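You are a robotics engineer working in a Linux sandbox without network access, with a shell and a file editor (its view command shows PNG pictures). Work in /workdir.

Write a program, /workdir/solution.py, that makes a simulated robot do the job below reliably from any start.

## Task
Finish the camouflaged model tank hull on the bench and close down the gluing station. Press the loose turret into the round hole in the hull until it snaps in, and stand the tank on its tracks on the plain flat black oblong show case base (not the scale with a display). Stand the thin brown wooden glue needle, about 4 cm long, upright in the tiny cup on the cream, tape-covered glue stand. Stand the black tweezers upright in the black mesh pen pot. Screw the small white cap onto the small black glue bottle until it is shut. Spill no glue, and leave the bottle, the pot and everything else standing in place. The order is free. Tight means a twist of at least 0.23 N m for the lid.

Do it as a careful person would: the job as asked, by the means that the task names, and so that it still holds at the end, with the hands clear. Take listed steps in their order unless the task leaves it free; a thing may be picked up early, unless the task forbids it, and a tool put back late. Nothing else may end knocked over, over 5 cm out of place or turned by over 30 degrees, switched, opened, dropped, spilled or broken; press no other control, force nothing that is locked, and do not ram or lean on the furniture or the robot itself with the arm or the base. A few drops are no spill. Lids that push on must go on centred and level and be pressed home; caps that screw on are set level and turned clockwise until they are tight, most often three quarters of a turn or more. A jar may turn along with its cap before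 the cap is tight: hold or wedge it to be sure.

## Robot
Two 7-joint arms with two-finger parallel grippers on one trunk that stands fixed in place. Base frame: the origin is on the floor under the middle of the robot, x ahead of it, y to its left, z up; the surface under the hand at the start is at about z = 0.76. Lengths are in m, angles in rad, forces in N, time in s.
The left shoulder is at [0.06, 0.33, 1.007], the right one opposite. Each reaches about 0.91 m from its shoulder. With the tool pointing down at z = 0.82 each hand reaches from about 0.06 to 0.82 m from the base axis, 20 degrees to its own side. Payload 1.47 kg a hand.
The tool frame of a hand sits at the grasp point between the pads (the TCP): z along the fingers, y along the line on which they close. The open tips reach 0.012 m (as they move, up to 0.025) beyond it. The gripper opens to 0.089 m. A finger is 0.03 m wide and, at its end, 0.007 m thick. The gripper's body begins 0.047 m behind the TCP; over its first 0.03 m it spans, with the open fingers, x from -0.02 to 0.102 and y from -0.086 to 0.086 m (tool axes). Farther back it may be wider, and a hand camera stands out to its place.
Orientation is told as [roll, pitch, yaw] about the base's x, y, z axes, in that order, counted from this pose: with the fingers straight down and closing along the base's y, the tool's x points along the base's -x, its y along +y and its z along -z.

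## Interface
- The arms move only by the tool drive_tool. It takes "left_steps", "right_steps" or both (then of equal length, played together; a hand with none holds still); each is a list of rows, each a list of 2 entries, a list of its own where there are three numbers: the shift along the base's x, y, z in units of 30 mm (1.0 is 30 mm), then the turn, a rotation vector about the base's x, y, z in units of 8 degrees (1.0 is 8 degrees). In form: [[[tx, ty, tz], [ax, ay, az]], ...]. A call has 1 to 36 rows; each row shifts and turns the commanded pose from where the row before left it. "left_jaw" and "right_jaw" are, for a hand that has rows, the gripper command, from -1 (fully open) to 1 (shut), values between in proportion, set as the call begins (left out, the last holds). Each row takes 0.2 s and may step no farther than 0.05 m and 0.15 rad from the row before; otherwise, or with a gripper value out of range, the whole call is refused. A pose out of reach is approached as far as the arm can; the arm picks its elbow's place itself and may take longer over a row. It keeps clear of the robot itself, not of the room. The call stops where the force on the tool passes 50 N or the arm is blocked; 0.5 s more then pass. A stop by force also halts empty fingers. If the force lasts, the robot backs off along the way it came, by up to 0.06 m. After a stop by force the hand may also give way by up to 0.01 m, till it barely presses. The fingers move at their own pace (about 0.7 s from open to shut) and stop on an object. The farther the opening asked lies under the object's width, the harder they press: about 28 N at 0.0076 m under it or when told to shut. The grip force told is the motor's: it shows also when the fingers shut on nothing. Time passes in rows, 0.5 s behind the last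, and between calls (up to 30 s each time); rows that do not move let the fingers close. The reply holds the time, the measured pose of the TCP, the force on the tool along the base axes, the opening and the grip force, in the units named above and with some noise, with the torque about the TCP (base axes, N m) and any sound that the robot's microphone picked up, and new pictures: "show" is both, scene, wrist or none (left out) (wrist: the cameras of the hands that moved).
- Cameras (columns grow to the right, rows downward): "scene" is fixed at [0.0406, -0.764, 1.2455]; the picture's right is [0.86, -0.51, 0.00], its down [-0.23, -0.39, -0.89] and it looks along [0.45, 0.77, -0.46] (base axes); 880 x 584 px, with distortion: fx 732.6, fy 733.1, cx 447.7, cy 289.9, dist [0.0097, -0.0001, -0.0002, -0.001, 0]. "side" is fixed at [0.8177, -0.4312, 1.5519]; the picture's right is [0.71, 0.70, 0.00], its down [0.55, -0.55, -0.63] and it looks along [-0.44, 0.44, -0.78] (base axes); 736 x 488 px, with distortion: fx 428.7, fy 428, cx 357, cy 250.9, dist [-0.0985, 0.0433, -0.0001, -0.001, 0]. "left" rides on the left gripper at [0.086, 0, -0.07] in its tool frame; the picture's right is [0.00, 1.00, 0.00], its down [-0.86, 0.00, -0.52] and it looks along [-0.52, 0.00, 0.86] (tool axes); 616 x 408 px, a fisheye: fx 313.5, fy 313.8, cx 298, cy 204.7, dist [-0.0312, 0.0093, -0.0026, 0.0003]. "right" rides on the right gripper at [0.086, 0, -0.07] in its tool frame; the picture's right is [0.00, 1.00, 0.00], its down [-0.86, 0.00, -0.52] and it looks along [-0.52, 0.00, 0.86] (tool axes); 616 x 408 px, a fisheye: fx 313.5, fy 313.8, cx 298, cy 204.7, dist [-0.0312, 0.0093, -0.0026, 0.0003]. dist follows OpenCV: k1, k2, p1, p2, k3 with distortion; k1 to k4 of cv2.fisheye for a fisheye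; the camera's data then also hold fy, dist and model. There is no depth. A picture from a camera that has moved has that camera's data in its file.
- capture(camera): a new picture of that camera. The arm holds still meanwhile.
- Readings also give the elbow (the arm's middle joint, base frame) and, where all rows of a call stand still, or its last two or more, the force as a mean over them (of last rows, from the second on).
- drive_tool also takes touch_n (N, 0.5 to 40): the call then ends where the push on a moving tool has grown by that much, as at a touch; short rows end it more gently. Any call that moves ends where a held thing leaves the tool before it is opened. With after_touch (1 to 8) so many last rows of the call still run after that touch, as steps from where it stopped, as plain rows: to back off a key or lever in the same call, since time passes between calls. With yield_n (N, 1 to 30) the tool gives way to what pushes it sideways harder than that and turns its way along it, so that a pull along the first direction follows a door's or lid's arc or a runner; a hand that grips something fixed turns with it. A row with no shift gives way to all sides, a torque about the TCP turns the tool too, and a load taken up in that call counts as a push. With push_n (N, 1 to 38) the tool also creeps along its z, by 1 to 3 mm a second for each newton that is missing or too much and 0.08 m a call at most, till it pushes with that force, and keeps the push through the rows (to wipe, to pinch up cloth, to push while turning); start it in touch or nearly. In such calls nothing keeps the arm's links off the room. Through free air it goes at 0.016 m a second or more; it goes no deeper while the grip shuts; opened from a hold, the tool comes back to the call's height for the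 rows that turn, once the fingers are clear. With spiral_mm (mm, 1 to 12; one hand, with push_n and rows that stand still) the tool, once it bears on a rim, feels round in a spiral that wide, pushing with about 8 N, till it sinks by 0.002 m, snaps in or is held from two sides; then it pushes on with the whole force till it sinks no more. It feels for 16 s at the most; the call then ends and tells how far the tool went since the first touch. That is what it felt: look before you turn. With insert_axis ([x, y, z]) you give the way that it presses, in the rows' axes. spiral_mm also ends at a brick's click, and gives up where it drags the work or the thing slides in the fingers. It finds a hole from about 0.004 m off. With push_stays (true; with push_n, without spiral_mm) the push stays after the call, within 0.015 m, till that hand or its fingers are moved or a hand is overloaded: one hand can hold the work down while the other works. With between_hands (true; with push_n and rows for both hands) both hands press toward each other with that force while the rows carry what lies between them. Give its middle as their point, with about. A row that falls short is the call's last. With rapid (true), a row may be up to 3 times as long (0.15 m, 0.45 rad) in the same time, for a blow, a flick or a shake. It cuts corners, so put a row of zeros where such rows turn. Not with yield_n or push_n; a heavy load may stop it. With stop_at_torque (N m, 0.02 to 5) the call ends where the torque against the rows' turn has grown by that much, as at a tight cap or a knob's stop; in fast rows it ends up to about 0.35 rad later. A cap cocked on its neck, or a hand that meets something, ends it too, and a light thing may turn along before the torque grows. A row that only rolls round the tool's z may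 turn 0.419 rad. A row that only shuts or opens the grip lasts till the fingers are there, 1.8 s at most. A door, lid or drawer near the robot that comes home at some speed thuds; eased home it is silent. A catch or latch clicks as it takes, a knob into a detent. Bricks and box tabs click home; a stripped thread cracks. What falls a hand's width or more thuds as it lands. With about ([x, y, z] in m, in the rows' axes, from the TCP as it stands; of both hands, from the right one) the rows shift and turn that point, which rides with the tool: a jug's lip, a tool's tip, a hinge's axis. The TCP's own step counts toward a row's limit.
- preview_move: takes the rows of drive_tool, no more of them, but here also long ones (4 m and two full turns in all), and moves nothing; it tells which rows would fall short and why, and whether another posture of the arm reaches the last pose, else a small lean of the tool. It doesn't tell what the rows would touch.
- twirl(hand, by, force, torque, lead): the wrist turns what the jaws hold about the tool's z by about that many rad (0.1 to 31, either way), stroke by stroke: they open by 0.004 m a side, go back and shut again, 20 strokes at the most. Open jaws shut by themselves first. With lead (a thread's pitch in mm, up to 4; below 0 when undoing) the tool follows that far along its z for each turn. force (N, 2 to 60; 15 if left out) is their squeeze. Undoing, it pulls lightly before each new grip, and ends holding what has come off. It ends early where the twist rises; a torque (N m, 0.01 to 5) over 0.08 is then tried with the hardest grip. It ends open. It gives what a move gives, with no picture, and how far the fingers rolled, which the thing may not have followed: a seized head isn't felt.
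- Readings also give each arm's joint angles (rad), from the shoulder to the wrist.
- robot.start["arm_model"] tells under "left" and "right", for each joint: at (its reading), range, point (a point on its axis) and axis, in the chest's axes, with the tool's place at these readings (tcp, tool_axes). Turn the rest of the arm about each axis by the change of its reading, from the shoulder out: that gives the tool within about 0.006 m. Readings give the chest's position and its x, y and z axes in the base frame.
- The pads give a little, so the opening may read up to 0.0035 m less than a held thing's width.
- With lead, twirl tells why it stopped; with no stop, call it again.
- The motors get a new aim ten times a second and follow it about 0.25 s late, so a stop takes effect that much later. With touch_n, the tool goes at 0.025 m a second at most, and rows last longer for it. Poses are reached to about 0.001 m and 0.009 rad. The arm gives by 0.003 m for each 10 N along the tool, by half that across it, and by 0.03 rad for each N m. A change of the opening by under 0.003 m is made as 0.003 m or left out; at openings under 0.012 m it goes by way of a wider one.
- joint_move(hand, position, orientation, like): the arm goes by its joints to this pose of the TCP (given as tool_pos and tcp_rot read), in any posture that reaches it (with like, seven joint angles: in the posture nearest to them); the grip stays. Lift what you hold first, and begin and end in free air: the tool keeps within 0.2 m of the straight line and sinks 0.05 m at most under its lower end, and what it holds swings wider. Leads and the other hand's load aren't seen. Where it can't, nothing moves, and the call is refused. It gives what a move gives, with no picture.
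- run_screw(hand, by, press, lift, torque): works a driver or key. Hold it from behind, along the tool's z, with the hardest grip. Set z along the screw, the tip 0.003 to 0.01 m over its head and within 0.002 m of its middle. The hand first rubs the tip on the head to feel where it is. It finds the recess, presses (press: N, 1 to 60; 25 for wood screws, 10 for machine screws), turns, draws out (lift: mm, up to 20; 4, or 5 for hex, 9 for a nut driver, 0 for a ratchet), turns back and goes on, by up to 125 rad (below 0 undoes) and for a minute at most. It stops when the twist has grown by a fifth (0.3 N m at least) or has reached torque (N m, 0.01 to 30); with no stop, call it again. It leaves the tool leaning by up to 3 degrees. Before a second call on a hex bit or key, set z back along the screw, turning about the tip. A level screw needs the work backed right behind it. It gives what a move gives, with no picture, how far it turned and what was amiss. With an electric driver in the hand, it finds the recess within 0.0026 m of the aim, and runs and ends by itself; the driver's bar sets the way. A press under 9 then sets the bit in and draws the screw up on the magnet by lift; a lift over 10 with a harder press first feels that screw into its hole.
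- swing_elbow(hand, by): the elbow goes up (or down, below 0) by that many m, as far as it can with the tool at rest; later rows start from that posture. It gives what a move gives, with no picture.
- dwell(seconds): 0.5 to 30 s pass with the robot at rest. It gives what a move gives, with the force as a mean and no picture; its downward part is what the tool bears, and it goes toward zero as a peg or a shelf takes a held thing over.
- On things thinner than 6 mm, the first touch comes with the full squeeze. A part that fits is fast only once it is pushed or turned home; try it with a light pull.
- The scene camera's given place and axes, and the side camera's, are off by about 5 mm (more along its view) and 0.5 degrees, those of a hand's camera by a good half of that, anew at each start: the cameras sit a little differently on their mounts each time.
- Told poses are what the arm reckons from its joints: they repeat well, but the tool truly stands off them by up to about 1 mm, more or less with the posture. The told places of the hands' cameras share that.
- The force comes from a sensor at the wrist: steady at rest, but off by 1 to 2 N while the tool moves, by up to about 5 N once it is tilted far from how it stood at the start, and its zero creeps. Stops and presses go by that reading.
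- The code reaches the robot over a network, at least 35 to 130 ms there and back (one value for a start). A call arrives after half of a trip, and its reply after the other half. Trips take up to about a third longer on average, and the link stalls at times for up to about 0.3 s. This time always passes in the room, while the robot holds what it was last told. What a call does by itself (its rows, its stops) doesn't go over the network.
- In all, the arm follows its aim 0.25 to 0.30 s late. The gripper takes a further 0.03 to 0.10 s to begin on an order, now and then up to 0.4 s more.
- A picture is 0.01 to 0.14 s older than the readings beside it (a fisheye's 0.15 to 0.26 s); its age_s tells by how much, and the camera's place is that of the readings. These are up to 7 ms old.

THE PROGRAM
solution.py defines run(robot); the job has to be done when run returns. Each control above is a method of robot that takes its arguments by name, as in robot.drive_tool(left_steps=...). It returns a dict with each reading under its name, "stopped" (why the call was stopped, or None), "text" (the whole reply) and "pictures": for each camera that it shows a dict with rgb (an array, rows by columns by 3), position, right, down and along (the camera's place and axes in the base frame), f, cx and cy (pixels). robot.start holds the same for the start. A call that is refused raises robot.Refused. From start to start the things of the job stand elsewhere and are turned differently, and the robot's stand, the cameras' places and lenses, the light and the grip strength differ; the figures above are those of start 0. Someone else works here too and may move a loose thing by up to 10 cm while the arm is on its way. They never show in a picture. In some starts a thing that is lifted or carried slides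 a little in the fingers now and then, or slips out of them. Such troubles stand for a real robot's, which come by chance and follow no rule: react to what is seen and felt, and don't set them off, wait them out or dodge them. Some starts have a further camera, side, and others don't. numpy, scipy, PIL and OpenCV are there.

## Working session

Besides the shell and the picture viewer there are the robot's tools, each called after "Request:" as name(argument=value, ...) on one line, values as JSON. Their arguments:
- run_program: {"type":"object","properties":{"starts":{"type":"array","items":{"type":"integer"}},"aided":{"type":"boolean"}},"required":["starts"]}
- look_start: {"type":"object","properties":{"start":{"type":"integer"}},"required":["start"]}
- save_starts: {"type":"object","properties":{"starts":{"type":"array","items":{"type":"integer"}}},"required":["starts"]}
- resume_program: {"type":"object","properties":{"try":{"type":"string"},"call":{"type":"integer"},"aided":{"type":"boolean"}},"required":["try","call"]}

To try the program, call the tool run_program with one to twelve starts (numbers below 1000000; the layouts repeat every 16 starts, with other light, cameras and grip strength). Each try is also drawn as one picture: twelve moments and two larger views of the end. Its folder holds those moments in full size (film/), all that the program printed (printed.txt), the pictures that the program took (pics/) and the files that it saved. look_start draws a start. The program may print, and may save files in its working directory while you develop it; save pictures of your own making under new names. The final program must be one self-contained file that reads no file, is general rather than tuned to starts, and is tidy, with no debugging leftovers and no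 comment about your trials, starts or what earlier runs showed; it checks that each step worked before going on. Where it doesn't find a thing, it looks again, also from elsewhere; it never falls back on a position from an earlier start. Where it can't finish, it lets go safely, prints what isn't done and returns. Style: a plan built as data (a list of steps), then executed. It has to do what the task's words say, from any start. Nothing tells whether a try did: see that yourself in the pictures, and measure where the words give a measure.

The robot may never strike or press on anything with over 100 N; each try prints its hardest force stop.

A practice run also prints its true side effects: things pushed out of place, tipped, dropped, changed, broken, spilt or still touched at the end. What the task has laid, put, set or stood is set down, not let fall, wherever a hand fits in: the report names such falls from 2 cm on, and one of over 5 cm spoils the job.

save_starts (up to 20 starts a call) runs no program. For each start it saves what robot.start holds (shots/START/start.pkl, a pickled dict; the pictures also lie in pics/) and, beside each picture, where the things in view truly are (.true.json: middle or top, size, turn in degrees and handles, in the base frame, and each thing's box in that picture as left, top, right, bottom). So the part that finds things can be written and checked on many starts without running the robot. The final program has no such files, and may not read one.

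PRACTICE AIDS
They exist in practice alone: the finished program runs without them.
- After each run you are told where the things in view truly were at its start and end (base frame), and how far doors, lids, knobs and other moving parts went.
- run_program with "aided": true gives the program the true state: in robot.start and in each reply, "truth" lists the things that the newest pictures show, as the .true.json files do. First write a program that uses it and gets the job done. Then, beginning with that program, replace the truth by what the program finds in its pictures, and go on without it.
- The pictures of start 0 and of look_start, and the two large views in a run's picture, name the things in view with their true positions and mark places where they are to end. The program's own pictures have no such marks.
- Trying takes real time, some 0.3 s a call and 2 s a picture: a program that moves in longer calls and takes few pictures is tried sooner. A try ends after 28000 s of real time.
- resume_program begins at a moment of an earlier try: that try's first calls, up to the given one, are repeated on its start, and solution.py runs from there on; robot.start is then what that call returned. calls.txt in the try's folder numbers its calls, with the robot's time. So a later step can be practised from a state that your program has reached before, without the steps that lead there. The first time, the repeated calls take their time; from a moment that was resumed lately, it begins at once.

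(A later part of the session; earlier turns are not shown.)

```bash
cd /workdir; cat src/a_head.py src/b_arm.py
```

```text
"""Finish the model tank and close down the gluing station.

A tool pose is the array (x, y, z, heading, tilt).  The jaws always close along a level line.  The
heading is the compass direction of the hand's camera side; the tilt is 0 with the fingers straight
down and grows as the camera side rises.  Lengths are in m, angles in rad.
"""
import math
import warnings
from dataclasses import dataclass, field

import cv2
import numpy as np
from scipy import ndimage
from scipy.spatial.transform import Rotation

BENCH = 0.76            # height of the bench top
CLUTTER = 0.787         # only the fingers go below this height
AIRY = 1.0              # height at which an arm may change its posture
WIDE_OPEN = 0.0888
DEG = math.pi / 180
UP = np.array([0.0, 0.0, 1.0])


class Setback(Exception):
    """A step did not work; the message says how that showed."""


# ------------------------------------------------------------------------------------- geometry

def norm(v, **kw):
    return np.linalg.norm(v, axis=-1, **kw)


def wrap(angle):
    return (angle + math.pi) % math.tau - math.pi


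def compass(angle):
    """Level unit vector(s) at the angle from the base's x."""
    angle = np.asarray(angle, float)
    return np.stack([np.cos(angle), np.sin(angle), 0 * angle], -1)


def bearing(v):
    return math.atan2(v[1], v[0])


def circle(count):
    return np.arange(count) * math.tau / count


def level(p, z):
    return np.array([p[0], p[1], z])


def turn(axis, angle):
    """Rotation matrices about the coordinate axis with this index."""
    angle = np.asarray(angle, float)
    i, j = (axis + 1) % 3, (axis + 2) % 3
    m = np.zeros(angle.shape + (3, 3))
    m[..., axis, axis] = 1
    m[..., i, i] = m[..., j, j] = np.cos(angle)
    m[..., j, i] = np.sin(angle)
    m[..., i, j] = -m[..., j, i]
    return m


def tool_axes(pose):
    return turn(2, pose[..., 3]) @ turn(1, -pose[..., 4]) * [1, -1, -1]


def pose_for(point, heading, tilt=0.0, spot=(0.0, 0.0, 0.0)):
    """The pose that brings a spot, given in tool axes, to the point."""
    pose = np.array([*point, heading, tilt], float)
    pose[:3] -= tool_axes(pose) @ spot
    return pose


def moved(pose, shift):
    return pose + np.r_[shift, 0, 0]


def raised(pose, height):
    return moved(pose, UP * max(height - pose[2], 0))


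def between(keys, count):
    """The keys (next to last axis) joined by straight lines of so many steps each."""
    keys = np.asarray(keys, float)
    share = np.arange(1, count + 1)[:, None] / count
    legs = keys[..., :-1, None, :] + share * np.diff(keys, axis=-2)[..., None, :]
    return np.concatenate([keys[..., :1, :], legs.reshape(*keys.shape[:-2], -1, keys.shape[-1])], -2)


def oblong(length, width, start=None):
    """Corners of a rectangle along x, centred unless its start is given."""
    x = -length / 2 if start is None else start
    return np.array([[x, -width / 2], [x + length, -width / 2], [x + length, width / 2], [x, width / 2]])


def disc(radius, count=24):
    return radius * compass(circle(count))[:, :2]


# ------------------------------------------------------------------------------ arms and the room

def tip_reach(gap):
    """How far the fingertips stand out beyond the TCP at this opening."""
    return float(np.interp(gap, [0, 0.011, 0.022, 0.045, 0.067, WIDE_OPEN],
                           [0.0244, 0.025, 0.0253, 0.0236, 0.0195, 0.0124]))


def hand_balls(gap):
    """Balls (x, y, z, radius; tool axes) that cover the fingers, and those of the rest of the hand."""
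    tip, y = tip_reach(gap), gap / 2
    fingers = [(x, y + 0.0035, tip - back, 0.0035)
               for x in (-0.012, -0.004, 0.004, 0.012) for back in (0.0035, 0.013, 0.025, 0.037)]
    fingers += [(x, y + 0.008, tip - back, 0.005) for x in (-0.004, 0.004) for back in (0.012, 0.024, 0.036)]
    fingers += [(0, y + 0.014, tip - 0.05, 0.012)]
    body = [(0, 0.04 + 0.41 * gap, -0.04 - 0.3 * gap, 0.013), (0, 0.02 + 0.25 * gap, -0.045, 0.014),
            (0, 0.032, -0.067, 0.023), (0, 0.011, -0.067, 0.023), (0, 0.024, -0.1, 0.03), (0, 0.014, -0.135, 0.039)]
    fingers, body = (np.vstack([part, np.multiply(part, [1, -1, 1, 1])]) for part in (fingers, body))
    middle = [(-0.04, 0, -0.093, 0.022), (-0.04, 0, -0.106, 0.021), (0.094, 0, -0.08, 0.02),
              (0.07, 0, -0.097, 0.01), (0.05, 0, -0.111, 0.01), (0, 0, -0.18, 0.05), (0, 0, -0.23, 0.05)]
    return fingers, np.vstack([body, middle])


def carried(balls, place, axes):
    """Tool-frame balls in the base frame, for any array of tool places and axes."""
    centres = place[..., None, :] + balls[:, :3] @ np.swapaxes(axes, -1, -2)
    return np.concatenate([centres, np.broadcast_to(balls[:, 3:], centres.shape[:-1] + (1,))], -1)


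def ball_gap(a, b):
    """Least distance between two sets of balls (next to last axis)."""
    square = (a[..., :3] ** 2).sum(-1)[..., :, None] + (b[..., :3] ** 2).sum(-1)[..., None, :]
    apart = np.sqrt(np.maximum(square - 2 * a[..., :3] @ np.swapaxes(b[..., :3], -1, -2), 0))
    return (apart - a[..., :, None, 3] - b[..., None, :, 3]).min((-1, -2))


class Chain:
    """Kinematics of one arm; every method takes whole arrays of postures."""

    UPPER = np.array([0.0525, 0, 0.293])
    FORE = np.array([-0.0775, 0, 0.3425])
    HAND = np.array([-0.076, 0, 0.2468])
    FLIP = np.diag([-1.0, -1.0, 1.0])

    def __init__(self, model, chest):
        self.shoulder = np.add(model["point"][0], chest)
        self.limits = np.array(model["range"])
        self.sign = np.ones(7)
        self.sign[::2] = np.sign(model["axis"][0][2])

    def forward(self, q):
        """Place and axes of the tool, the elbow, the wrist, and the axes of the seven links."""
        links, axes = [], np.eye(3)
        for joint in range(7):
            axes = axes @ turn(2 - joint % 2, q[..., joint] * self.sign[joint])
            links.append(axes)
        elbow = self.shoulder + links[2] @ self.UPPER
        wrist = elbow + links[3] @ self.FORE
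        return wrist + links[5] @ self.HAND, axes @ self.FLIP, elbow, wrist, links

    def postures(self, pose):
        """All postures that reach the pose, on a grid of angles of the last joint."""
        q7 = np.linspace(*self.limits[6], 240)
        r6 = tool_axes(pose) @ self.FLIP @ turn(2, -q7)
        span = pose[:3] - r6 @ self.HAND - self.shoulder
        length = norm(span, keepdims=True)
        a, b = norm(self.UPPER), norm(self.FORE)
        found = []
        with np.errstate(invalid="ignore", divide="ignore"):
            q4 = (np.arccos((length[:, 0] ** 2 - a * a - b * b) / (2 * a * b))
                  + math.atan2(*self.UPPER[::2]) - math.atan2(*self.FORE[::2]))
            bend = turn(1, q4)
            u, u3 = span / length, (self.UPPER + bend @ self.FORE) / length
            v3 = np.cross([0, 1, 0], u3)
            along = (u * r6[:, :, 1]).sum(1, keepdims=True)
            across = r6[:, :, 1] - along * u
            size = norm(across, keepdims=True)
            cos = -((bend[:, :, 2] * u3).sum(1) / (bend[:, :, 2] * v3).sum(1))[:, None] * along / size
            for side in (1, -1):
                v = (cos * across + side * np.sqrt(1 - cos ** 2) * np.cross(u, across)) / size
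                r3 = np.stack([u, v, np.cross(u, v)], 2) @ np.stack([u3, v3, np.cross(u3, v3)], 1)
                rest = np.swapaxes(r3 @ bend, 1, 2) @ r6
                q5, q6 = np.arctan2(-rest[:, 0, 1], rest[:, 1, 1]), np.arctan2(-rest[:, 2, 0], rest[:, 2, 2])
                for k in (1, -1):
                    found.append(np.c_[np.arctan2(k * r3[:, 1, 2], k * r3[:, 0, 2]), k * np.arccos(r3[:, 2, 2]),
                                       np.arctan2(k * r3[:, 2, 1], -k * r3[:, 2, 0]), q4, q5, q6, q7])
            q = np.vstack(found) * self.sign
            return q[self.leeway(q).min(1) > 0.15]

    def good_postures(self, pose, count):
        """The most relaxed postures at the pose, unlike each other."""
        q, chosen = self.postures(pose), []
        q = q[np.argsort(self.strain(q))]
        while len(q) and len(chosen) < count:
            chosen.append(q[0])
            q = q[norm(q - q[0]) > 1.0]
        return chosen

    def leeway(self, q):
        return np.minimum(q - self.limits[:, 0], self.limits[:, 1] - q)

    def strain(self, q):
        """How awkward a posture is: joints near their limits, a low elbow, twisted arms."""
        low_elbow = self.shoulder[2] + 0.3 - self.forward(q)[2][..., 2]
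        return (12 * (np.clip(0.45 - self.leeway(q), 0, None) ** 2).sum(-1) + 2 * low_elbow
                + 0.05 * q[..., 2] ** 2 + 0.02 * q[..., 4] ** 2)

    def follow(self, q, path):
        """The postures through which the robot's least-motion control takes q along the paths."""
        goal_axes, trail, miss = tool_axes(path), [], 0
        for step in range(path.shape[-2]):
            for _ in range(2):
                place, axes, elbow, wrist, links = self.forward(q)
                pivots = np.stack([self.shoulder + 0 * place] * 3 + [elbow, wrist, wrist, place], -2)
                spins = np.stack([link[..., 2 - j % 2] for j, link in enumerate(links)], -2) * self.sign[:, None]
                rates = np.concatenate([np.cross(spins, place[..., None, :] - pivots), spins], -1)
                twist = np.cross(axes, goal_axes[..., step, :, :], axis=-2).sum(-1) / 2
                error = np.concatenate([path[..., step, :3] - place, twist], -1)
                square = np.swapaxes(rates, -1, -2) @ rates + 1e-5 * np.eye(6)
                q = q + (rates @ np.linalg.solve(square, error[..., None]))[..., 0]
            trail.append(q)
            miss = np.maximum(miss, norm(error[..., :3]))
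        return np.stack(trail, -2), miss

    def link_balls(self, q):
        """Balls round the upper arm (three), the forearm (three) and the wrist (two)."""
        _, _, elbow, wrist, links = self.forward(q)
        knee = elbow + links[3][..., 0] * self.FORE[0]
        centres = [self.shoulder + 0 * elbow, (self.shoulder + elbow) / 2, elbow, 0.8 * knee + 0.2 * wrist,
                   0.55 * knee + 0.45 * wrist, 0.25 * knee + 0.75 * wrist, wrist, wrist + links[5][..., 0] * self.HAND[0]]
        radii = np.broadcast_to([0.075, 0.075, 0.075, 0.06, 0.055, 0.055, 0.06, 0.05], elbow.shape[:-1] + (8,))
        return np.concatenate([np.stack(centres, -2), radii[..., None]], -1)


class Room:
    """What stands on the bench, as outlines with heights, for measuring clearances."""

    CELL, CORNER, CELLS = 0.002, np.array([-0.1, -0.9]), (600, 900)

    def __init__(self, blocks):
        self.layers = []
        for top in {top for _, top in blocks}:
            free = np.ones(self.CELLS, np.uint8)
            for outline in (outline for outline, height in blocks if height == top):
                cv2.fillPoly(free, [np.round((outline - self.CORNER)[:, ::-1] / self.CELL).astype(np.int32)], 0)
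            self.layers.append((top, cv2.distanceTransform(free, cv2.DIST_L2, 5) * self.CELL))

    def clearance(self, balls, floor=-math.inf):
        cell = np.clip(np.round((balls[..., :2] - self.CORNER) / self.CELL).astype(int), 0, np.subtract(self.CELLS, 1))
        z = balls[..., 2]
        nearest = z - floor
        for top, aside in self.layers:
            nearest = np.minimum(nearest, np.hypot(aside[cell[..., 0], cell[..., 1]], np.maximum(z - top, 0)))
        return (nearest - balls[..., 3]).min(-1)
```

```bash
cd /workdir; cat src/c_hand.py; cat dev/aid.py
```

```text
# --------------------------------------------------------------------------------------- motion

DOWNWARD = np.diag([-1.0, 1.0, -1.0])       # tool axes at roll, pitch and yaw 0
TRUNK = np.array([(x, y, z, r) for x, y, r in ((0.06, 0.33, 0.065), (0.06, -0.33, 0.065))
                  for z in (0.78, 0.86, 0.94)] + [(-0.1, 0, z, 0.04) for z in np.arange(0.8, 1.6, 0.06)])


@dataclass
class Way:
    """One way of doing something: the poses that a hand goes through, and what speaks against it."""
    hand: "Hand"
    poses: list
    gap: float
    cost: float = 0.0
    note: dict = field(default_factory=dict)


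def penalty(clearance, least, ample):
    """0 with ample clearance, rising to 3 at the least that is allowed, endless below that."""
    return np.where(clearance < least, np.inf, 3 * np.clip((ample - clearance) / (ample - least), 0, 1) ** 2)


class Hand:
    """One arm with its gripper: readings, straight moves, and routes that keep clear of everything."""

    def __init__(self, robot, side, readings):
        self.robot, self.side, self.readings = robot, side, readings
        self.chain = Chain(robot.start["arm_model"][side], robot.start["chest position"])
        self.other = None
        self.load = np.zeros((0, 4))            # balls round what is held
        self.aim = None                         # the commanded place and axes, while they are known
        outward = np.sign(self.chain.shoulder[1])
        self.rest = np.array([0.3, 0.42 * outward, 1.12, 0.0, 0.0])

    def read(self, name):
        return np.array(self.readings[f"{self.side}_{name}"])

    place = property(lambda self: self.read("tool_pos"))
    axes = property(lambda self: Rotation.from_euler("xyz", self.read("tcp_rot")).as_matrix() @ DOWNWARD)
    joints = property(lambda self: self.read("joint angles"))
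    gap = property(lambda self: float(self.read("finger_gap")))

    @property
    def pose(self):
        axes = self.axes
        return np.r_[self.place, math.atan2(axes[0, 1], -axes[1, 1]), math.atan2(axes[2, 0], -axes[2, 2])]

    def call(self, control, **arguments):
        try:
            reply = getattr(self.robot, control)(**arguments)
        except self.robot.Refused as refusal:
            raise Setback(f"{control} was refused: {refusal}") from None
        self.readings.update(reply)
        return reply

    def drive(self, rows, gap=None, **options):
        """One drive_tool call; a row is a shift in m and a rotation vector in rad."""
        options[f"{self.side}_steps"] = [[(row[:3] / 0.03).tolist(), (row[3:] / (8 * DEG)).tolist()] for row in rows]
        if gap is not None:
            options[f"{self.side}_jaw"] = float(np.clip(1 - 2 * gap / WIDE_OPEN, -1, 1))
        reply = self.call("drive_tool", **options)
        if reply["stopped"] or "push_n" in options:
            self.aim = None
        return reply

    def set_gap(self, gap):
        self.drive(np.zeros((1, 6)), gap)
        return self.gap

    def line(self, *poses, step=0.03, **options):
        """Straight through the poses, by the short way round to the first; tells why it stopped, if it did."""
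        start = self.pose
        start[3] = poses[0][3] + wrap(start[3] - poses[0][3])
        place, axes = self.aim or (self.place, self.axes)
        rows = []
        for a, b in zip((start, *poses), poses):
            count = max(1, math.ceil(norm(b[:3] - a[:3]) / step), math.ceil(norm(b[3:] - a[3:]) / 0.12))
            for pose in between([a, b], count)[1:]:
                rows.append(np.r_[pose[:3] - place, Rotation.from_matrix(tool_axes(pose) @ axes.T).as_rotvec()])
                place, axes = pose[:3], tool_axes(pose)
        for first in range(0, len(rows), 36):
            stopped = self.drive(rows[first:first + 36], **options)["stopped"]
            if stopped:
                return stopped
        self.aim = place, axes
        return None

    def go(self, *poses, **options):
        """Like line, but the hand has to get there."""
        for _ in range(3):
            stopped = self.line(*poses, **options)
            if stopped:
                raise Setback(f"the {self.side} hand was {stopped}")
            if norm(self.place - poses[-1][:3]) < 0.002:
                return
            self.aim, poses = None, poses[-1:]
        raise Setback(f"the {self.side} hand did not reach its place")

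    def touch(self, pose, force=3.0):
        """Slowly toward the pose; tells whether something was met on the way."""
        return bool(self.line(pose, step=0.004, touch_n=force))

    def balls(self, q=None, gap=None):
        """Balls round the whole arm, as it stands unless told otherwise."""
        q = self.joints if q is None else q
        hand = carried(np.vstack(hand_balls(self.gap if gap is None else gap)), *self.chain.forward(q)[:2])
        return np.concatenate([hand, self.chain.link_balls(q)], -2)

    def hand_cost(self, room, place, axes, gap, near):
        """Penalty for how close the hand and its load come to things; near allows working distances."""
        fingers, body = (carried(balls, place, axes) for balls in hand_balls(gap))
        cost = penalty(room.clearance(body, CLUTTER), 0.002, 0.02 if near else 0.03)
        if near:
            return (cost + penalty(room.clearance(fingers), 0.0, 0.008)).max(-1)
        ends = np.concatenate([fingers, carried(self.load, place, axes)], -2)
        clear = room.clearance(ends, CLUTTER)
        allowed = np.minimum(clear[..., :1], clear[..., -1:]) - 0.001
        return (cost + np.where(clear < np.minimum(allowed, 0.012), np.inf, 0)).max(-1)

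    def arm_cost(self, room, trail, gap):
        """Penalty for trails of postures: strain, and closeness to the room and to the robot."""
        links = self.chain.link_balls(trail)
        body = carried(hand_balls(gap)[1], *self.chain.forward(trail)[:2])
        outer = np.concatenate([body, links[..., 2:, :]], -2)
        own = np.minimum(ball_gap(outer, TRUNK), ball_gap(body, links[..., :4, :]))
        cost = (penalty(room.clearance(links[..., 1:, :], CLUTTER), 0.01, 0.04) + penalty(own, 0.0, 0.03)
                + penalty(self.chain.leeway(trail).min(-1), 0.12, 0.3) / 3 + self.chain.strain(trail))
        return cost.max(-1), outer

    def rate(self, room, q, paths, gap):
        """Cost of following each path from the posture q with the other arm where it is, and the trails."""
        trail, miss = self.chain.follow(q, paths)
        cost, outer = self.arm_cost(room, trail, gap)
        cost = cost + penalty(ball_gap(outer, self.other.balls()[32:]).min(-1), 0.01, 0.05)
        return np.where(miss < 0.004, cost, np.inf), trail

    def direct_routes(self, room, ways):
        """For each way, routes up, across and down that leave the posture to the robot: (cost, way, keys)."""
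        here, routes = self.pose, []
        for way in ways:
            first = way.poses[0]
            short = wrap(first[3] - here[3])
            for swing in (short, short - math.copysign(math.tau, short))[:1 + (abs(short) > 0.6)]:
                poses = np.add(way.poses, [0, 0, 0, here[3] + swing - first[3], 0])
                heights = np.unique(np.maximum([0.85, 0.88, 0.92, 0.97, 1.03, 1.1], min(here[2], first[2])))
                keys = np.array([[here, raised(here, z), raised(poses[0], z), *poses] for z in heights])
                paths = between(keys[:, :4], 14)
                cost = self.hand_cost(room, paths[..., :3], tool_axes(paths), max(way.gap, self.gap), near=False)
                cost = cost + 2 * norm(np.diff(keys[:, :4, :3], axis=1)).sum(1) + 0.15 * abs(swing)
                if np.isfinite(cost.min()):
                    routes.append((way.cost + cost.min(), way, keys[cost.argmin()]))
        if not routes:
            return []
        paths = between([keys for _, _, keys in routes], 14)
        extra, _ = self.rate(room, np.tile(self.joints, (len(paths), 1)), paths, max(way.gap for way in ways))
        return [(cost + more, way, keys) for (cost, way, keys), more in zip(routes, extra) if np.isfinite(more)]

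    def free_postures(self, room, ways):
        """For each way, postures high above its first pose from which it can be gone: (cost, way, trail)."""
        starts = [(way, q) for way in ways for q in self.chain.good_postures(raised(way.poses[0], AIRY), 4)]
        if not starts:
            return []
        paths = between([[raised(way.poses[0], AIRY), *way.poses] for way, _ in starts], 14)
        cost, trails = self.rate(room, np.array([q for _, q in starts]), paths, max(way.gap for way in ways))
        return [(way.cost + more, way, trail) for (way, _), more, trail in zip(starts, cost, trails) if np.isfinite(more)]

    def swing(self, room, goal):
        """Rise, then go by the joints to the posture goal."""
        self.go(raised(self.pose, AIRY))
        rests = self.chain.good_postures(self.rest, 3)
        halfway = (self.joints + goal) / 2
        for via in ([], [halfway - [0, 0.3 * np.sign(halfway[1]), 0, 0, 0, 0, 0]], *([q] for q in rests)):
            keys = np.array([self.joints, *via, goal])
            trail = between(keys, 30)
            cost, outer = self.arm_cost(room, trail, self.gap)
            cost += self.hand_cost(room, *self.chain.forward(trail)[:2], self.gap, near=False)
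            if np.isfinite(cost) and ball_gap(outer, self.other.balls()).min() > 0.01:
                break
        else:
            raise Setback(f"no free way for the {self.side} arm")
        self.aim = None
        for a, b in zip(keys, keys[1:]):
            for q in between([a, b], math.ceil(abs(b - a)[:6].max() / 0.7 + 0.01))[1:]:
                place, axes = self.chain.forward(q)[:2]
                with warnings.catch_warnings():
                    warnings.simplefilter("ignore")
                    angles = Rotation.from_matrix(axes @ DOWNWARD).as_euler("xyz")
                reply = self.call("joint_move", hand=self.side, position=place.tolist(),
                                  orientation=angles.tolist(), like=q.tolist())
                if reply["stopped"]:
                    raise Setback(f"the {self.side} arm was {reply['stopped']}")
        self.aim = place, axes


def feasible(room, ways):
    """The ways on which the hand itself stays clear of things, with their closeness added to the cost."""
    kept = []
    for way in ways:
        path = between([way.poses[0], *way.poses], 5)
        cost = way.cost + way.hand.hand_cost(room, path[:, :3], tool_axes(path), way.gap, near=True)
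        if np.isfinite(cost):
            kept.append(Way(way.hand, way.poses, way.gap, float(cost), way.note))
    return kept


def reach(room, ways, work_room=None):
    """Choose the best of the ways and bring its hand to the way's first pose.

    work_room is the room without the thing that the way itself is meant to touch.
    """
    ways, choices = feasible(work_room or room, ways), []
    for hand in dict.fromkeys(way.hand for way in ways):
        own = [way for way in ways if way.hand is hand]
        choices += [(cost, way, keys, None) for cost, way, keys in hand.direct_routes(room, own)]
        for cost, way, trail in hand.free_postures(room, own):
            effort = 2 * norm(way.poses[0][:3] - hand.place) + 0.1 * norm(trail[0] - hand.joints)
            choices.append((cost + effort + (3.0 if len(hand.load) else 0.8), way, None, trail[0]))
    if not choices:
        raise Setback("no arm can get there")
    _, way, keys, posture = min(choices, key=lambda choice: choice[0])
    if posture is None:
        way.hand.go(*keys[1:4])
    else:
        way.hand.swing(room, posture)
        way.hand.go(way.poses[0])
    return way


# ---- development helpers
import pickle, time
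class Dev:
    def __init__(s,robot):
        s.robot=robot; s.rd=dict(robot.start); s.n=0; s.T={}
        s.L,s.R=Hand(robot,'left',s.rd),Hand(robot,'right',s.rd); s.L.other,s.R.other=s.R,s.L
        s.note(robot.start)
    def note(s,rep):
        for t in rep.get('truth',[]):
            s.T[t['name']+('' if 'centre' in t else '^')]=t
    def shot(s,cam,tag=''):
        rep=s.robot.capture(camera=cam); s.note(rep)
        d=dict(rep['pictures'][cam]); d['state']={k:v for k,v in s.rd.items() if k not in('pictures','text')}; d['state']['truth']=rep.get('truth')
        pickle.dump(d,open(f'{s.n:03d}_{tag}.pkl','wb')); s.n+=1
    def at(s,n): t=s.T[n]; return np.array(t.get('centre',t.get('top')))
    def show(s,*names):
        for n in names:
            t=s.T[n]; print('   ',n,t['centre'],t['yaw'],t['tilt'],t['foot_top_z'])
    def tell(s,h,tag,rep=None):
        p=h.pose; x={} if rep is None else {k:v for k,v in rep.items() if not k.startswith(('left','right','chest')) and k not in('time_s','text','pictures','truth') and v is not None and not k.startswith('stopped in')}
        print(tag,h.side,np.round(p[:3],4),np.round(p[3:]/DEG,1),'F',h.read('wrist_force'),'M',h.read('moment'),'gap',h.gap,'q',np.round(h.joints,2),'t',s.rd['time_s'],x)
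    def room(s,*without):
        c=s.at('glue cup^')-[0.331,-0.041,0]; o=c[:2]; B=[]
        def add(n,shape,xy,top,yaw=0):
            if n not in without: B.append((shape@turn(2,yaw)[:2,:2].T+xy[:2],top))
        add('box',oblong(0.19,0.19),o+[0.55,-0.43],0.87); add('box',oblong(0.05,0.09),o+[0.44,-0.43],0.815); add('fan',oblong(0.16,0.14),o+[0.56,-0.68],0.92)
        add('pot',disc(0.041),s.at('pen pot^'),0.858); add('bottle',disc(0.014),s.at('lens glue bottle'),0.838)
        add('stand',oblong(0.04,0.079),o+[0.327,-0.039],0.785); add('cup',disc(0.007),o+[0.331,-0.041],0.798); add('tin',disc(0.028),o+[0.38,-0.066],0.778)
        add('hull',oblong(0.05,0.104),s.at('model tank hull'),0.785,s.T['model tank hull']['yaw']*DEG)
        add('case',oblong(0.08,0.17),s.at('case^'),0.772,s.T['case^']['yaw']*DEG)
        add('glass',disc(0.038),o+[0.57,-0.065],0.778); add('glass',oblong(0.02,0.1),o+[0.555,0.02],0.778)
        return Room(B)
```

```bash
cd /workdir; cat dev/e9.py; cat tools/fake.py; cat dev/cam.py
```

```text
def pick(d,grip,yaw,tilts,gap,without=()):
    ways=[]; corner=np.array([-0.0148,0,0.0252])
    for h in (d.L,d.R):
        for i,tilt in enumerate(tilts):
            p=pose_for(level(grip,BENCH),yaw,tilt*DEG,corner)
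            ways.append(Way(h,[moved(p,UP*0.04),p],gap,i*0.5))
    t0=time.process_time(); w=reach(d.room(*without),ways); h=w.hand; print('plan',time.process_time()-t0); h.set_gap(gap); d.tell(h,'pre'); d.shot(h.side,'pre')
    h.go(moved(w.poses[1],UP*0.006)); h.touch(moved(w.poses[1],-UP*0.004),2.5); d.tell(h,'touch')
    h.line(moved(h.pose,-UP*0.002)); h.set_gap(0); d.tell(h,'shut'); d.shot(h.side,'shut')
    return h
def run(robot):
    d=Dev(robot)
    for h in (d.L,d.R):
        reach(d.room(),[Way(h,[h.rest],WIDE_OPEN)]); d.tell(h,'rest')
    n=d.at('glue needle'); yaw=0.0; grip=level(n,BENCH+0.0017)-compass(yaw)*0.012
    h=pick(d,grip,yaw,(55,50),0.014); d.show('glue needle')
    gp=h.pose; ax=h.axes; tip=ax.T@(level(n,BENCH+0.0017)+compass(yaw)*0.0175-h.place); mid=ax.T@(grip-h.place)
    h.load=np.array([[*tip,0.002],[*mid,0.002]])
    h.go(moved(gp,UP*0.05)); d.shot(h.side,'nlift'); d.show('glue needle')
    cup=d.at('glue cup^'); t=gp[4]-math.pi/2
    ways=[Way(h,[pose_for(level(cup,0.798+0.012),a,t,tip),pose_for(level(cup,0.782),a,t,tip)],0.004) for a in circle(24)]
    t0=time.process_time(); w=reach(d.room(),ways,d.room('cup')); print('plan',time.process_time()-t0); d.tell(h,'above'); d.shot(h.side,'nabove'); d.show('glue needle')
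    h.go(moved(w.poses[1],UP*0.012),step=0.01); d.shot(h.side,'nin'); d.show('glue needle')
    h.go(moved(w.poses[1],-UP*0.001),step=0.005); d.tell(h,'in'); d.shot(h.side,'nin'); d.show('glue needle')
    h.set_gap(0.02); d.shot(h.side,'nopen'); d.show('glue needle'); h.load=h.load[:0]
    h.go(moved(h.pose,-h.axes[:,2]*0.04)); d.shot(h.side,'nend'); d.show('glue needle')
    reach(d.room(),[Way(h,[h.rest],0.02)])
    # tweezers
    n=d.at('black tweezers'); yaw=d.T['black tweezers']['yaw']*DEG; grip=level(n,BENCH+0.0045)-compass(yaw)*0.058
    h=pick(d,grip,yaw,(45,50,40,35),0.02); d.show('black tweezers')
    gp=h.pose; ax=h.axes; pts=[ax.T@(level(n,BENCH+0.0045)+compass(yaw)*s-h.place) for s in np.linspace(-0.07,0.07,10)]; tip=pts[-1]
    h.load=np.array([[*p,0.004] for p in pts])
    h.go(moved(gp,UP*0.05)); d.shot(h.side,'tlift'); d.show('black tweezers')
    pot=d.at('pen pot^'); t=gp[4]-math.pi/2
    ways=[Way(h,[pose_for(level(pot,0.858+0.02),a,t,tip),pose_for(level(pot,0.764),a,t,tip)],0.004) for a in circle(24)]
    t0=time.process_time(); w=reach(d.room(),ways,d.room('pot')); print('plan',time.process_time()-t0); d.tell(h,'above'); d.shot(h.side,'tabove'); d.show('black tweezers')
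    h.go(moved(w.poses[1],UP*0.015),step=0.02); d.shot(h.side,'tin'); d.show('black tweezers')
    print(h.touch(moved(w.poses[1],-UP*0.005),2)); d.tell(h,'in'); d.shot(h.side,'tin'); d.show('black tweezers')
    h.set_gap(0.03); d.shot(h.side,'topen'); d.show('black tweezers'); h.load=h.load[:0]
    h.go(moved(h.pose,UP*0.06)); d.shot(h.side,'tend'); d.show('black tweezers','glue needle')
import pickle,sys,json,glob,copy,numpy as np
from scipy.spatial.transform import Rotation as Rot
class Fake:
    class Refused(Exception): pass
    def __init__(s,G,start,verbose=True):
        s.G=G; s.start=pickle.load(open(f'shots/{start}/start.pkl','rb')); s.v=verbose
        T={}
        for f in glob.glob(f'shots/{start}/pics/*.true.json'):
            for t in json.load(open(f))['things']: T[t['name'],'top' in t]=t
        s.start['truth']=list(T.values())
        s.ch={h:G['Chain'](s.start['arm_model'][h],s.start['chest position']) for h in('left','right')}
        s.q={h:np.array(s.start[h+'_joint angles']) for h in s.ch}; s.gap={h:0.0888 for h in s.ch}; s.t=0; s.calls=0; s.log=[]
    def rep(s,stopped=None):
        r={'stopped':stopped,'time_s':s.t,'text':''}; s.calls+=1
        for h in s.ch:
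            p,R=s.ch[h].forward(s.q[h])[:2]
            r.update({h+'_tool_pos':p.tolist(),h+'_tcp_rot':Rot.from_matrix(R@np.diag([-1.,1,-1])).as_euler('xyz').tolist(),h+'_joint angles':s.q[h].tolist(),h+'_finger_gap':s.gap[h],h+'_wrist_force':[0,0,0],h+'_moment':[0,0,0]})
        return r
    def drive_tool(s,**k):
        for h in s.ch:
            if h+'_jaw' in k: s.gap[h]=0.0444*(1-k[h+'_jaw'])
            if h+'_steps' in k:
                p,R=s.ch[h].forward(s.q[h])[:2]; path=[]
                for a,b in k[h+'_steps']:
                    assert np.linalg.norm(a)*0.03<=0.05 and np.linalg.norm(b)*np.radians(8)<=0.15,(a,b)
                    p=p+np.array(a)*0.03; R=Rot.from_rotvec(np.array(b)*np.radians(8)).as_matrix()@R
                    path.append([*p,np.arctan2(R[0,1],-R[1,1]),np.arctan2(R[2,0],-R[2,2])])
                tr,miss=s.ch[h].follow(s.q[h],np.array(path)); s.q[h]=tr[-1]; s.t+=0.2*len(path)+0.6
                if s.v and len(path)>3: print('   drive',h,len(path),np.round(path[-1],3),np.round(tr[-1],2),'leeway',s.ch[h].leeway(tr).min().round(2))
        return s.rep('touch' if 'touch_n' in k and False else None)
    def joint_move(s,hand,position,orientation,like):
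        s.q[hand]=np.array(like); s.t+=2; s.log.append((hand,like))
        if s.v: print('   jmove',hand,np.round(position,3),np.round(like,2))
        return s.rep()
    def capture(s,camera): return {'pictures':{camera:{}},'truth':[]}
if __name__=='__main__':
    import os; G={'__name__':'sol'}; import types; m=types.ModuleType('sol'); sys.modules['sol']=m; G=m.__dict__; exec(compile(open('solution.py').read(),'solution.py','exec'),G)
    f=Fake(G,int(sys.argv[1])); os.makedirs('/tmp/fk',exist_ok=True); os.chdir('/tmp/fk'); G['run'](f)
import numpy as np, cv2, pickle
from scipy.spatial.transform import Rotation as Rot
R0=np.diag([-1.,1.,-1.])
def rpy2R(r): return Rot.from_euler('xyz',r).as_matrix()@R0
class Cam:
    def __init__(s,pic,delta=None):
        s.pic=pic; s.rgb=pic['rgb']
        R=np.stack([pic['right'],pic['down'],pic['along']],1); U,_,Vt=np.linalg.svd(R); s.R=U@Vt
        s.p=np.array(pic['position'],float)
        if delta is not None:
            s.p=s.p+s.R@delta[:3]; s.R=s.R@Rot.from_rotvec(delta[3:6]).as_matrix()
        s.f=np.array([pic['f'],pic.get('fy',pic['f'])]); s.c=np.array([pic['cx'],pic['cy']]); s.k=np.array(pic['dist']); s.fish=pic['model']=='fisheye'
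    def proj(s,P):
        Q=(np.asarray(P)-s.p)@s.R
        return s.projc(Q)
    def projc(s,Q):
        if s.fish:
            r=np.hypot(Q[...,0],Q[...,1]); th=np.arctan2(r,Q[...,2]); t2=th*th
            d=th*(1+t2*(s.k[0]+t2*(s.k[1]+t2*(s.k[2]+t2*s.k[3]))))
            return Q[...,:2]*(d/np.maximum(r,1e-12))[...,None]*s.f+s.c
        x=Q[...,0]/Q[...,2]; y=Q[...,1]/Q[...,2]; r2=x*x+y*y; k1,k2,p1,p2,k3=s.k
        g=1+r2*(k1+r2*(k2+r2*k3))
        return np.stack([x*g+2*p1*x*y+p2*(r2+2*x*x),y*g+p1*(r2+2*y*y)+2*p2*x*y],-1)*s.f+s.c
    def rayc(s,uv):
        m=(np.asarray(uv,float)-s.c)/s.f
        if s.fish:
            d=np.hypot(m[...,0],m[...,1]); th=d.copy()
            for _ in range(8):
                t2=th*th; th=d/(1+t2*(s.k[0]+t2*(s.k[1]+t2*(s.k[2]+t2*s.k[3]))))
            return np.concatenate([m*(np.sin(th)/np.maximum(d,1e-12))[...,None],np.cos(th)[...,None]],-1)
        K=np.array([[s.f[0],0,s.c[0]],[0,s.f[1],s.c[1]],[0,0,1]])
        u=cv2.undistortPoints(np.asarray(uv,float).reshape(-1,1,2),K,s.k).reshape(np.shape(uv))
        v=np.concatenate([u,np.ones(u.shape[:-1]+(1,))],-1); return v/np.linalg.norm(v,axis=-1,keepdims=True)
    def ray(s,uv): return s.rayc(uv)@s.R.T
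    def hit(s,uv,z):
        d=s.ray(uv); return s.p+d*((z-s.p[2])/d[...,2])[...,None]
    def plane(s,o,ax,ay,nx,ny):
        g=np.array(o)+np.arange(nx)[None,:,None]*np.array(ax)+np.arange(ny)[:,None,None]*np.array(ay)
        uv=s.proj(g).astype(np.float32)
        return cv2.remap(s.rgb,uv[...,0],uv[...,1],cv2.INTER_CUBIC),uv
    def ortho(s,c,half,res,z):
        n=int(2*half/res)+1
        return s.plane([c[0]-half,c[1]-half,z],[0,res,0],[res,0,0],n,n)
def load(f): return pickle.load(open(f,'rb'))
def save(f,rgb): cv2.imwrite(f,np.ascontiguousarray(rgb[...,::-1]) if rgb.ndim==3 else rgb)
def grid(c,o,ax,ay,xr,yr,res,st=0.005,gamma=0.8):
    ax=np.array(ax,float); ay=np.array(ay,float)
    nx=int(round((xr[1]-xr[0])/res)); ny=int(round((yr[1]-yr[0])/res))
    im,_=c.plane(np.array(o)+ax*xr[0]+ay*yr[0],ax*res,ay*res,nx,ny)
    im=(255*(im/255.)**gamma).astype(np.uint8)
    for z in np.arange(np.ceil(xr[0]/st-1e-6)*st,xr[1],st):
        u=int(round((z-xr[0])/res)); im[::6,min(u,nx-1)]=(255,0,0); cv2.putText(im,f'{z*1000:.0f}',(u,12),0,0.35,(255,255,0))
    for x in np.arange(np.ceil(yr[0]/st-1e-6)*st,yr[1],st):
        v=int(round((x-yr[0])/res)); im[min(v,ny-1),::6]=(255,0,0); cv2.putText(im,f'{x*1000:.0f}',(0,v),0,0.35,(255,255,0))
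    return im
def dirs(deg):
    a=np.radians(deg); return np.array([np.cos(a),np.sin(a),0]),np.array([np.sin(a),-np.cos(a),0])
```

View /workdir/start0/pics/000_scene.png

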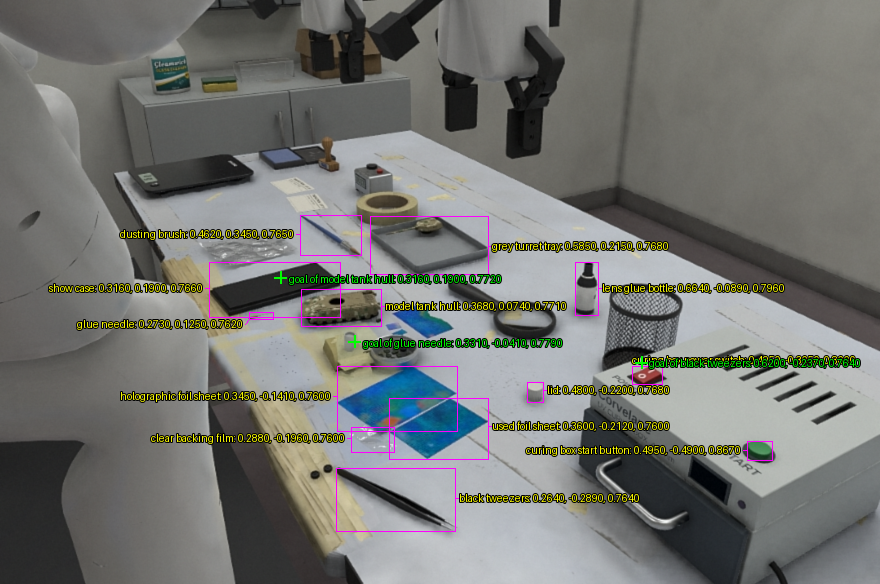

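```bash
cd /workdir; cat dev/e10.py dev/e11.py; cat tools/mk.sh tools/pk.py tools/zoom.py tools/mont.py tools/summ.py; cat runs/018_start0/printed.txt | cut -c1-250; cat runs/018_start0/calls.txt | cut -c1-150
```

```text
def run(robot):
    d=Dev(robot); h=d.R
    for tilt,pre,off in ((45,0.0015,0.0115),(40,0.002,0.0115),(50,0.002,0.0115),(0,0.002,0.0115),(10,0.002,0.0115),(30,0.002,0.0115)):
        d.shot(h.side,'npre'); n=d.at('glue needle'); d.show('glue needle')
        grip=level(n,BENCH)-compass(0)*off
        t=tilt*DEG; corner=np.array([-0.0148 if tilt else -0.008,0,0.0252])
        p=pose_for(grip,0,t,corner)
        h.go(raised(h.pose,0.83)); h.go(moved(p,UP*0.03)); h.set_gap(0.0135); h.go(moved(p,UP*0.006))
        h.touch(moved(p,-UP*0.004),2.5); d.tell(h,f'--- {tilt} {pre} touch {p[2]:.4f}')
        q=moved(h.pose,-UP*pre); h.line(q)
        h.set_gap(0); d.tell(h,'shut')
        h.aim=None; h.go(moved(q,UP*0.015)); d.shot(h.side,f'nlift{tilt}'); d.show('glue needle')
        for i in range(4):
            rep=h.call('dwell',seconds=2*(i+1)**1.5); d.shot(h.side,f'nhold{tilt}'); print(rep['time_s'],h.gap,rep.get('heard'),end=''); d.show('glue needle')
            if h.gap<0.001: return
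        h.go(moved(q,UP*0.003)); h.set_gap(0.0135)
def jm(h,q,like=True):
    place,axes=h.chain.forward(q)[:2]; a=Rotation.from_matrix(axes@DOWNWARD).as_euler('xyz'); t=h.readings['time_s']
    try: rep=h.call('joint_move',hand=h.side,position=place.tolist(),orientation=a.tolist(),**({'like':q.tolist()} if like else {})); print('ok ',np.round(q,2),np.round(h.joints-q,2),round(rep['time_s']-t,1),rep['stopped'],np.round(h.axes[:,2],2)); return True
    except Setback as e: print('NO ',np.round(q,2),np.round(place,3),str(e)[20:],np.round(axes[:,2],2)); return False
def pv(h,q):
    place,axes=h.chain.forward(q)[:2]
    rep=h.robot.preview_move(left_steps=[[((place-h.place)/0.03).tolist(),(Rotation.from_matrix(axes@h.axes.T).as_rotvec()/8/DEG).tolist()]]); print(rep['text'][:600]); print([k for k in rep])
def run(robot):
    d=Dev(robot); h=d.L; a=h.joints; print(a); g=np.array([0.65,-0.27,0,2.38,0.84,0.92,1.47])
    f=lambda s:a+s*(g-a)
    pv(h,f(0.5)); pv(h,f(1))
    jm(h,f(0.36)); jm(h,f(0.4)); jm(h,f(0.5)); jm(h,f(1))
    b=h.joints
    for j in range(7):
        for s in (-0.2,0.2):
            e=b.copy(); e[j]+=s
            if jm(h,e): jm(h,b)
    jm(h,f(1),False)
#!/bin/bash
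cd /workdir; cat src/a_head.py src/b_arm.py src/c_hand.py dev/aid.py $@ > solution.py; python -m py_compile solution.py
import sys; sys.path.insert(0,'dev'); sys.path.insert(0,'tools')
from cam import *
from mont import mont
mont([load(f)['rgb'][...,::-1].copy() for f in sys.argv[2:]],int(sys.argv[1]),'view/a.png',616)
import sys; sys.path.insert(0,'dev'); sys.path.insert(0,'tools')
from cam import *
from mont import mont
ims=[]; x0,x1,y0,y1,k,cols=map(int,sys.argv[1:7])
for f in sys.argv[7:]:
    im=load(f)['rgb'][y0:y1,x0:x1]; im=(255*(im/255.)**0.5).astype(np.uint8)
    im=cv2.resize(im,None,fx=k,fy=k,interpolation=cv2.INTER_CUBIC)[...,::-1].copy(); cv2.putText(im,f.split('/')[-1][:-4],(2,14),0,0.5,(0,0,255)); ims.append(im)
mont(ims,cols,'view/a.png')
import sys,cv2,numpy as np
def mont(files,cols,out,w=None):
    ims=[cv2.imread(f) if isinstance(f,str) else f for f in files]
    if w is None: w=ims[0].shape[1]
    ims=[cv2.resize(i,(w,int(i.shape[0]*w/i.shape[1])),interpolation=cv2.INTER_AREA if i.shape[1]>w else cv2.INTER_CUBIC) for i in ims]
    h=max(i.shape[0] for i in ims)
    ims=[cv2.copyMakeBorder(i,0,h-i.shape[0],0,0,cv2.BORDER_CONSTANT) for i in ims]
    while len(ims)%cols: ims.append(np.zeros_like(ims[0]))
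    cv2.imwrite(out,np.vstack([np.hstack(ims[i:i+cols]) for i in range(0,len(ims),cols)]))
if __name__=='__main__':
    mont(sys.argv[4:],int(sys.argv[2]),sys.argv[1],int(sys.argv[3]) or None)
import json,glob,pickle,sys
import numpy as np
for s in map(int,sys.argv[1:]):
    d=pickle.load(open(f'shots/{s}/start.pkl','rb'))
    T={}
    for f in glob.glob(f'shots/{s}/pics/*.true.json'):
        for t in json.load(open(f))['things']: T[t['name']]=t
    print('---',s,list(d['pictures']), 'L',d['left_tool_pos'],'R',d['right_tool_pos'], 'scene',d['pictures']['scene']['position'], d['pictures']['scene']['rgb'].shape, d['pictures']['left']['rgb'].shape, d['pictures']['left']['f'], d['pictures']['left']['model'])
    for n in ['model tank hull','show case','glue needle','glue cup','black tweezers','pen pot','lens glue bottle','lid','grey turret tray']:
        t=T.get(n)
        if t: print('   ',n,t.get('centre',t.get('top')),t['size'],t['yaw'],t.get('tilt'),t.get('foot_top_z'))
        else: print('   ',n,'missing')
    print('    others',[k for k in T if k not in ['model tank hull','show case','glue needle','glue cup','black tweezers','pen pot','lens glue bottle','lid','grey turret tray']])
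[ 1.393 -0.333 -0.026  2.602  1.712 -0.564 -0.007]
every row is in reach
['stopped', 'text', 'every row is in reach', 'truth', 'pictures']
every row is in reach
['stopped', 'text', 'every row is in reach', 'truth', 'pictures']
ok  [ 1.13 -0.31 -0.02  2.52  1.4  -0.03  0.52] [-0.    0.    0.   -0.01  0.03 -0.   -0.03] 1.6 None [ 0.38 -0.71 -0.59]
ok  [ 1.1  -0.31 -0.02  2.51  1.36  0.03  0.58] [-0.02 -0.    0.02  0.01 -0.03  0.    0.04] 1.0 None [ 0.35 -0.72 -0.6 ]
ok  [ 1.02 -0.3  -0.01  2.49  1.28  0.18  0.73] [ 0.01 -0.   -0.01  0.   -0.01 -0.01  0.01] 1.0 None [ 0.27 -0.74 -0.61]
ok  [ 0.65 -0.27  0.    2.38  0.84  0.92  1.47] [-0.02  0.    0.01 -0.    0.    0.    0.  ] 1.8 None [-0.16 -0.62 -0.77]
ok  [ 0.44 -0.27  0.01  2.38  0.84  0.92  1.47] [-0.01  0.    0.01 -0.    0.    0.01 -0.01] 1.1 None [-0.04 -0.64 -0.77]
ok  [ 0.64 -0.27  0.01  2.38  0.84  0.92  1.47] [-0.03  0.    0.03  0.    0.01  0.   -0.01] 1.2 None [-0.16 -0.62 -0.77]
ok  [ 0.84 -0.27  0.01  2.38  0.84  0.92  1.47] [-0.03  0.    0.03 -0.    0.    0.01 -0.  ] 1.0 None [-0.28 -0.57 -0.77]
ok  [ 0.64 -0.27  0.01  2.38  0.84  0.92  1.47] [-0.02  0.    0.02 -0.   -0.    0.01  0.  ] 1.1 None [-0.16 -0.62 -0.77]
ok  [ 0.64 -0.47  0.01  2.38  0.84  0.92  1.47] [-0.03  0.    0.02 -0.    0.01  0.01 -0.  ] 1.4 stopped (left hand): the held thing left the tool; the commanded pose is now the measured one [-0.04 -0.7  -0.71]
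ok  [ 0.64 -0.27  0.01  2.38  0.84  0.92  1.47] [-0.04  0.    0.03 -0.    0.01  0.01 -0.01] 1.1 None [-0.16 -0.62 -0.77]
ok  [ 0.64 -0.07  0.01  2.38  0.84  0.92  1.47] [-0.04  0.    0.04 -0.    0.    0.01 -0.01] 1.0 None [-0.29 -0.53 -0.8 ]
ok  [ 0.64 -0.27  0.01  2.38  0.84  0.92  1.47] [-0.05 -0.    0.05 -0.    0.01  0.01 -0.01] 1.1 None [-0.16 -0.62 -0.77]
ok  [ 0.64 -0.27 -0.19  2.38  0.84  0.92  1.47] [ 0.02  0.   -0.02  0.   -0.   -0.   -0.  ] 1.1 None [-0.06 -0.67 -0.74]
ok  [ 0.64 -0.27  0.01  2.38  0.84  0.92  1.47] [-0.02  0.    0.02 -0.    0.    0.01 -0.  ] 1.1 None [-0.16 -0.62 -0.77]
ok  [ 0.64 -0.27  0.21  2.38  0.84  0.92  1.47] [-0.01 -0.    0.01  0.    0.01  0.   -0.01] 1.1 None [-0.25 -0.55 -0.8 ]
ok  [ 0.64 -0.27  0.01  2.38  0.84  0.92  1.47] [-0.03 -0.    0.03  0.    0.01  0.01 -0.01] 1.1 None [-0.16 -0.62 -0.77]
ok  [ 0.64 -0.27  0.01  2.18  0.84  0.92  1.47] [-0.04  0.    0.04 -0.    0.01  0.01 -0.  ] 1.2 None [-0.04 -0.71 -0.7 ]
ok  [ 0.64 -0.27  0.01  2.38  0.84  0.92  1.47] [-0.05  0.    0.04  0.    0.02  0.01 -0.01] 1.1 None [-0.16 -0.62 -0.76]
ok  [ 0.64 -0.27  0.01  2.58  0.84  0.92  1.47] [-0.06 -0.    0.06  0.    0.02  0.01 -0.01] 1.0 None [-0.29 -0.53 -0.8 ]
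ok  [ 0.64 -0.27  0.01  2.38  0.84  0.92  1.47] [-0.07  0.    0.06 -0.    0.01  0.01 -0.01] 1.1 None [-0.16 -0.62 -0.77]
ok  [ 0.64 -0.27  0.01  2.38  0.64  0.92  1.47] [-0.03 -0.    0.03  0.    0.01  0.   -0.  ] 1.0 None [-0.13 -0.49 -0.86]
ok  [ 0.64 -0.27  0.01  2.38  0.84  0.92  1.47] [-0.    0.    0.    0.    0.01  0.    0.  ] 1.1 None [-0.16 -0.62 -0.77]
ok  [ 0.64 -0.27  0.01  2.38  1.04  0.92  1.47] [ 0.02  0.   -0.02 -0.   -0.01  0.    0.  ] 1.1 None [-0.17 -0.73 -0.66]
ok  [ 0.64 -0.27  0.01  2.38  0.84  0.92  1.47] [-0.01  0.    0.   -0.    0.    0.01 -0.  ] 1.0 None [-0.16 -0.62 -0.77]
ok  [ 0.64 -0.27  0.01  2.38  0.84  0.72  1.47] [-0.03  0.    0.03 -0.    0.01  0.01 -0.  ] 1.1 None [ 0.03 -0.64 -0.77]
ok  [ 0.64 -0.27  0.01  2.38  0.84  0.92  1.47] [-0.02 -0.    0.02  0.    0.01  0.   -0.  ] 1.0 None [-0.16 -0.62 -0.77]
ok  [ 0.64 -0.27  0.01  2.38  0.84  1.12  1.47] [-0.01  0.    0.01  0.    0.    0.    0.  ] 1.1 None [-0.35 -0.57 -0.74]
ok  [ 0.64 -0.27  0.01  2.38  0.84  0.92  1.47] [-0.03  0.01  0.02 -0.    0.01  0.02 -0.01] 1.0 None [-0.17 -0.62 -0.77]
ok  [ 0.64 -0.27  0.01  2.38  0.84  0.92  1.27] [-0.01 -0.    0.01  0.    0.01  0.   -0.01] 1.1 None [-0.16 -0.62 -0.77]
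ok  [ 0.64 -0.27  0.01  2.38  0.84  0.92  1.47] [-0.04  0.    0.03 -0.    0.01  0.01 -0.  ] 1.1 None [-0.16 -0.62 -0.77]
ok  [ 0.64 -0.27  0.01  2.38  0.84  0.92  1.67] [-0.05  0.    0.05 -0.    0.02  0.01 -0.01] 1.0 None [-0.16 -0.62 -0.77]
ok  [ 0.64 -0.27  0.01  2.38  0.84  0.92  1.47] [-0.04  0.    0.04 -0.    0.01  0.01  0.  ] 1.1 None [-0.16 -0.62 -0.77]
ok  [ 0.65 -0.27  0.    2.38  0.84  0.92  1.47] [-0.05  0.    0.05 -0.    0.01  0.01 -0.01] 0.9 None [-0.16 -0.62 -0.77]
1 6.7 s drive_tool
2 13.2 s drive_tool
3 14.2 s drive_tool
4 15.7 s joint_move
5 17.2 s joint_move
6 18.7 s joint_move
7 20.1 s joint_move
8 21.6 s joint_move
9 24.4 s drive_tool
10 26.6 s drive_tool
11 26.7 s capture
12 27.7 s drive_tool
13 29.1 s drive_tool
14 29.9 s drive_tool
15 31.2 s drive_tool
16 31.3 s capture
17 32.3 s drive_tool
18 32.4 s capture
19 35.0 s drive_tool
20 36.9 s joint_move
21 37.0 s preview_move
22 37.1 s preview_move
23 38.5 s joint_move
24 39.5 s joint_move
25 40.5 s joint_move
26 42.3 s joint_move
27 43.4 s joint_move
28 44.6 s joint_move
29 45.6 s joint_move
30 46.7 s joint_move
31 48.1 s joint_move
32 49.2 s joint_move
33 50.2 s joint_move
34 51.3 s joint_move
35 52.4 s joint_move
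36 53.5 s joint_move
37 54.6 s joint_move
38 55.7 s joint_move
39 56.9 s joint_move
40 58.0 s joint_move
41 59.0 s joint_move
42 60.1 s joint_move
43 61.1 s joint_move
44 62.2 s joint_move
45 63.3 s joint_move
46 64.3 s joint_move
47 65.4 s joint_move
48 66.4 s joint_move
49 67.5 s joint_move
50 68.5 s joint_move
51 69.6 s joint_move
52 70.7 s joint_move
53 71.7 s joint_move
54 72.8 s joint_move
55 73.7 s joint_move
```

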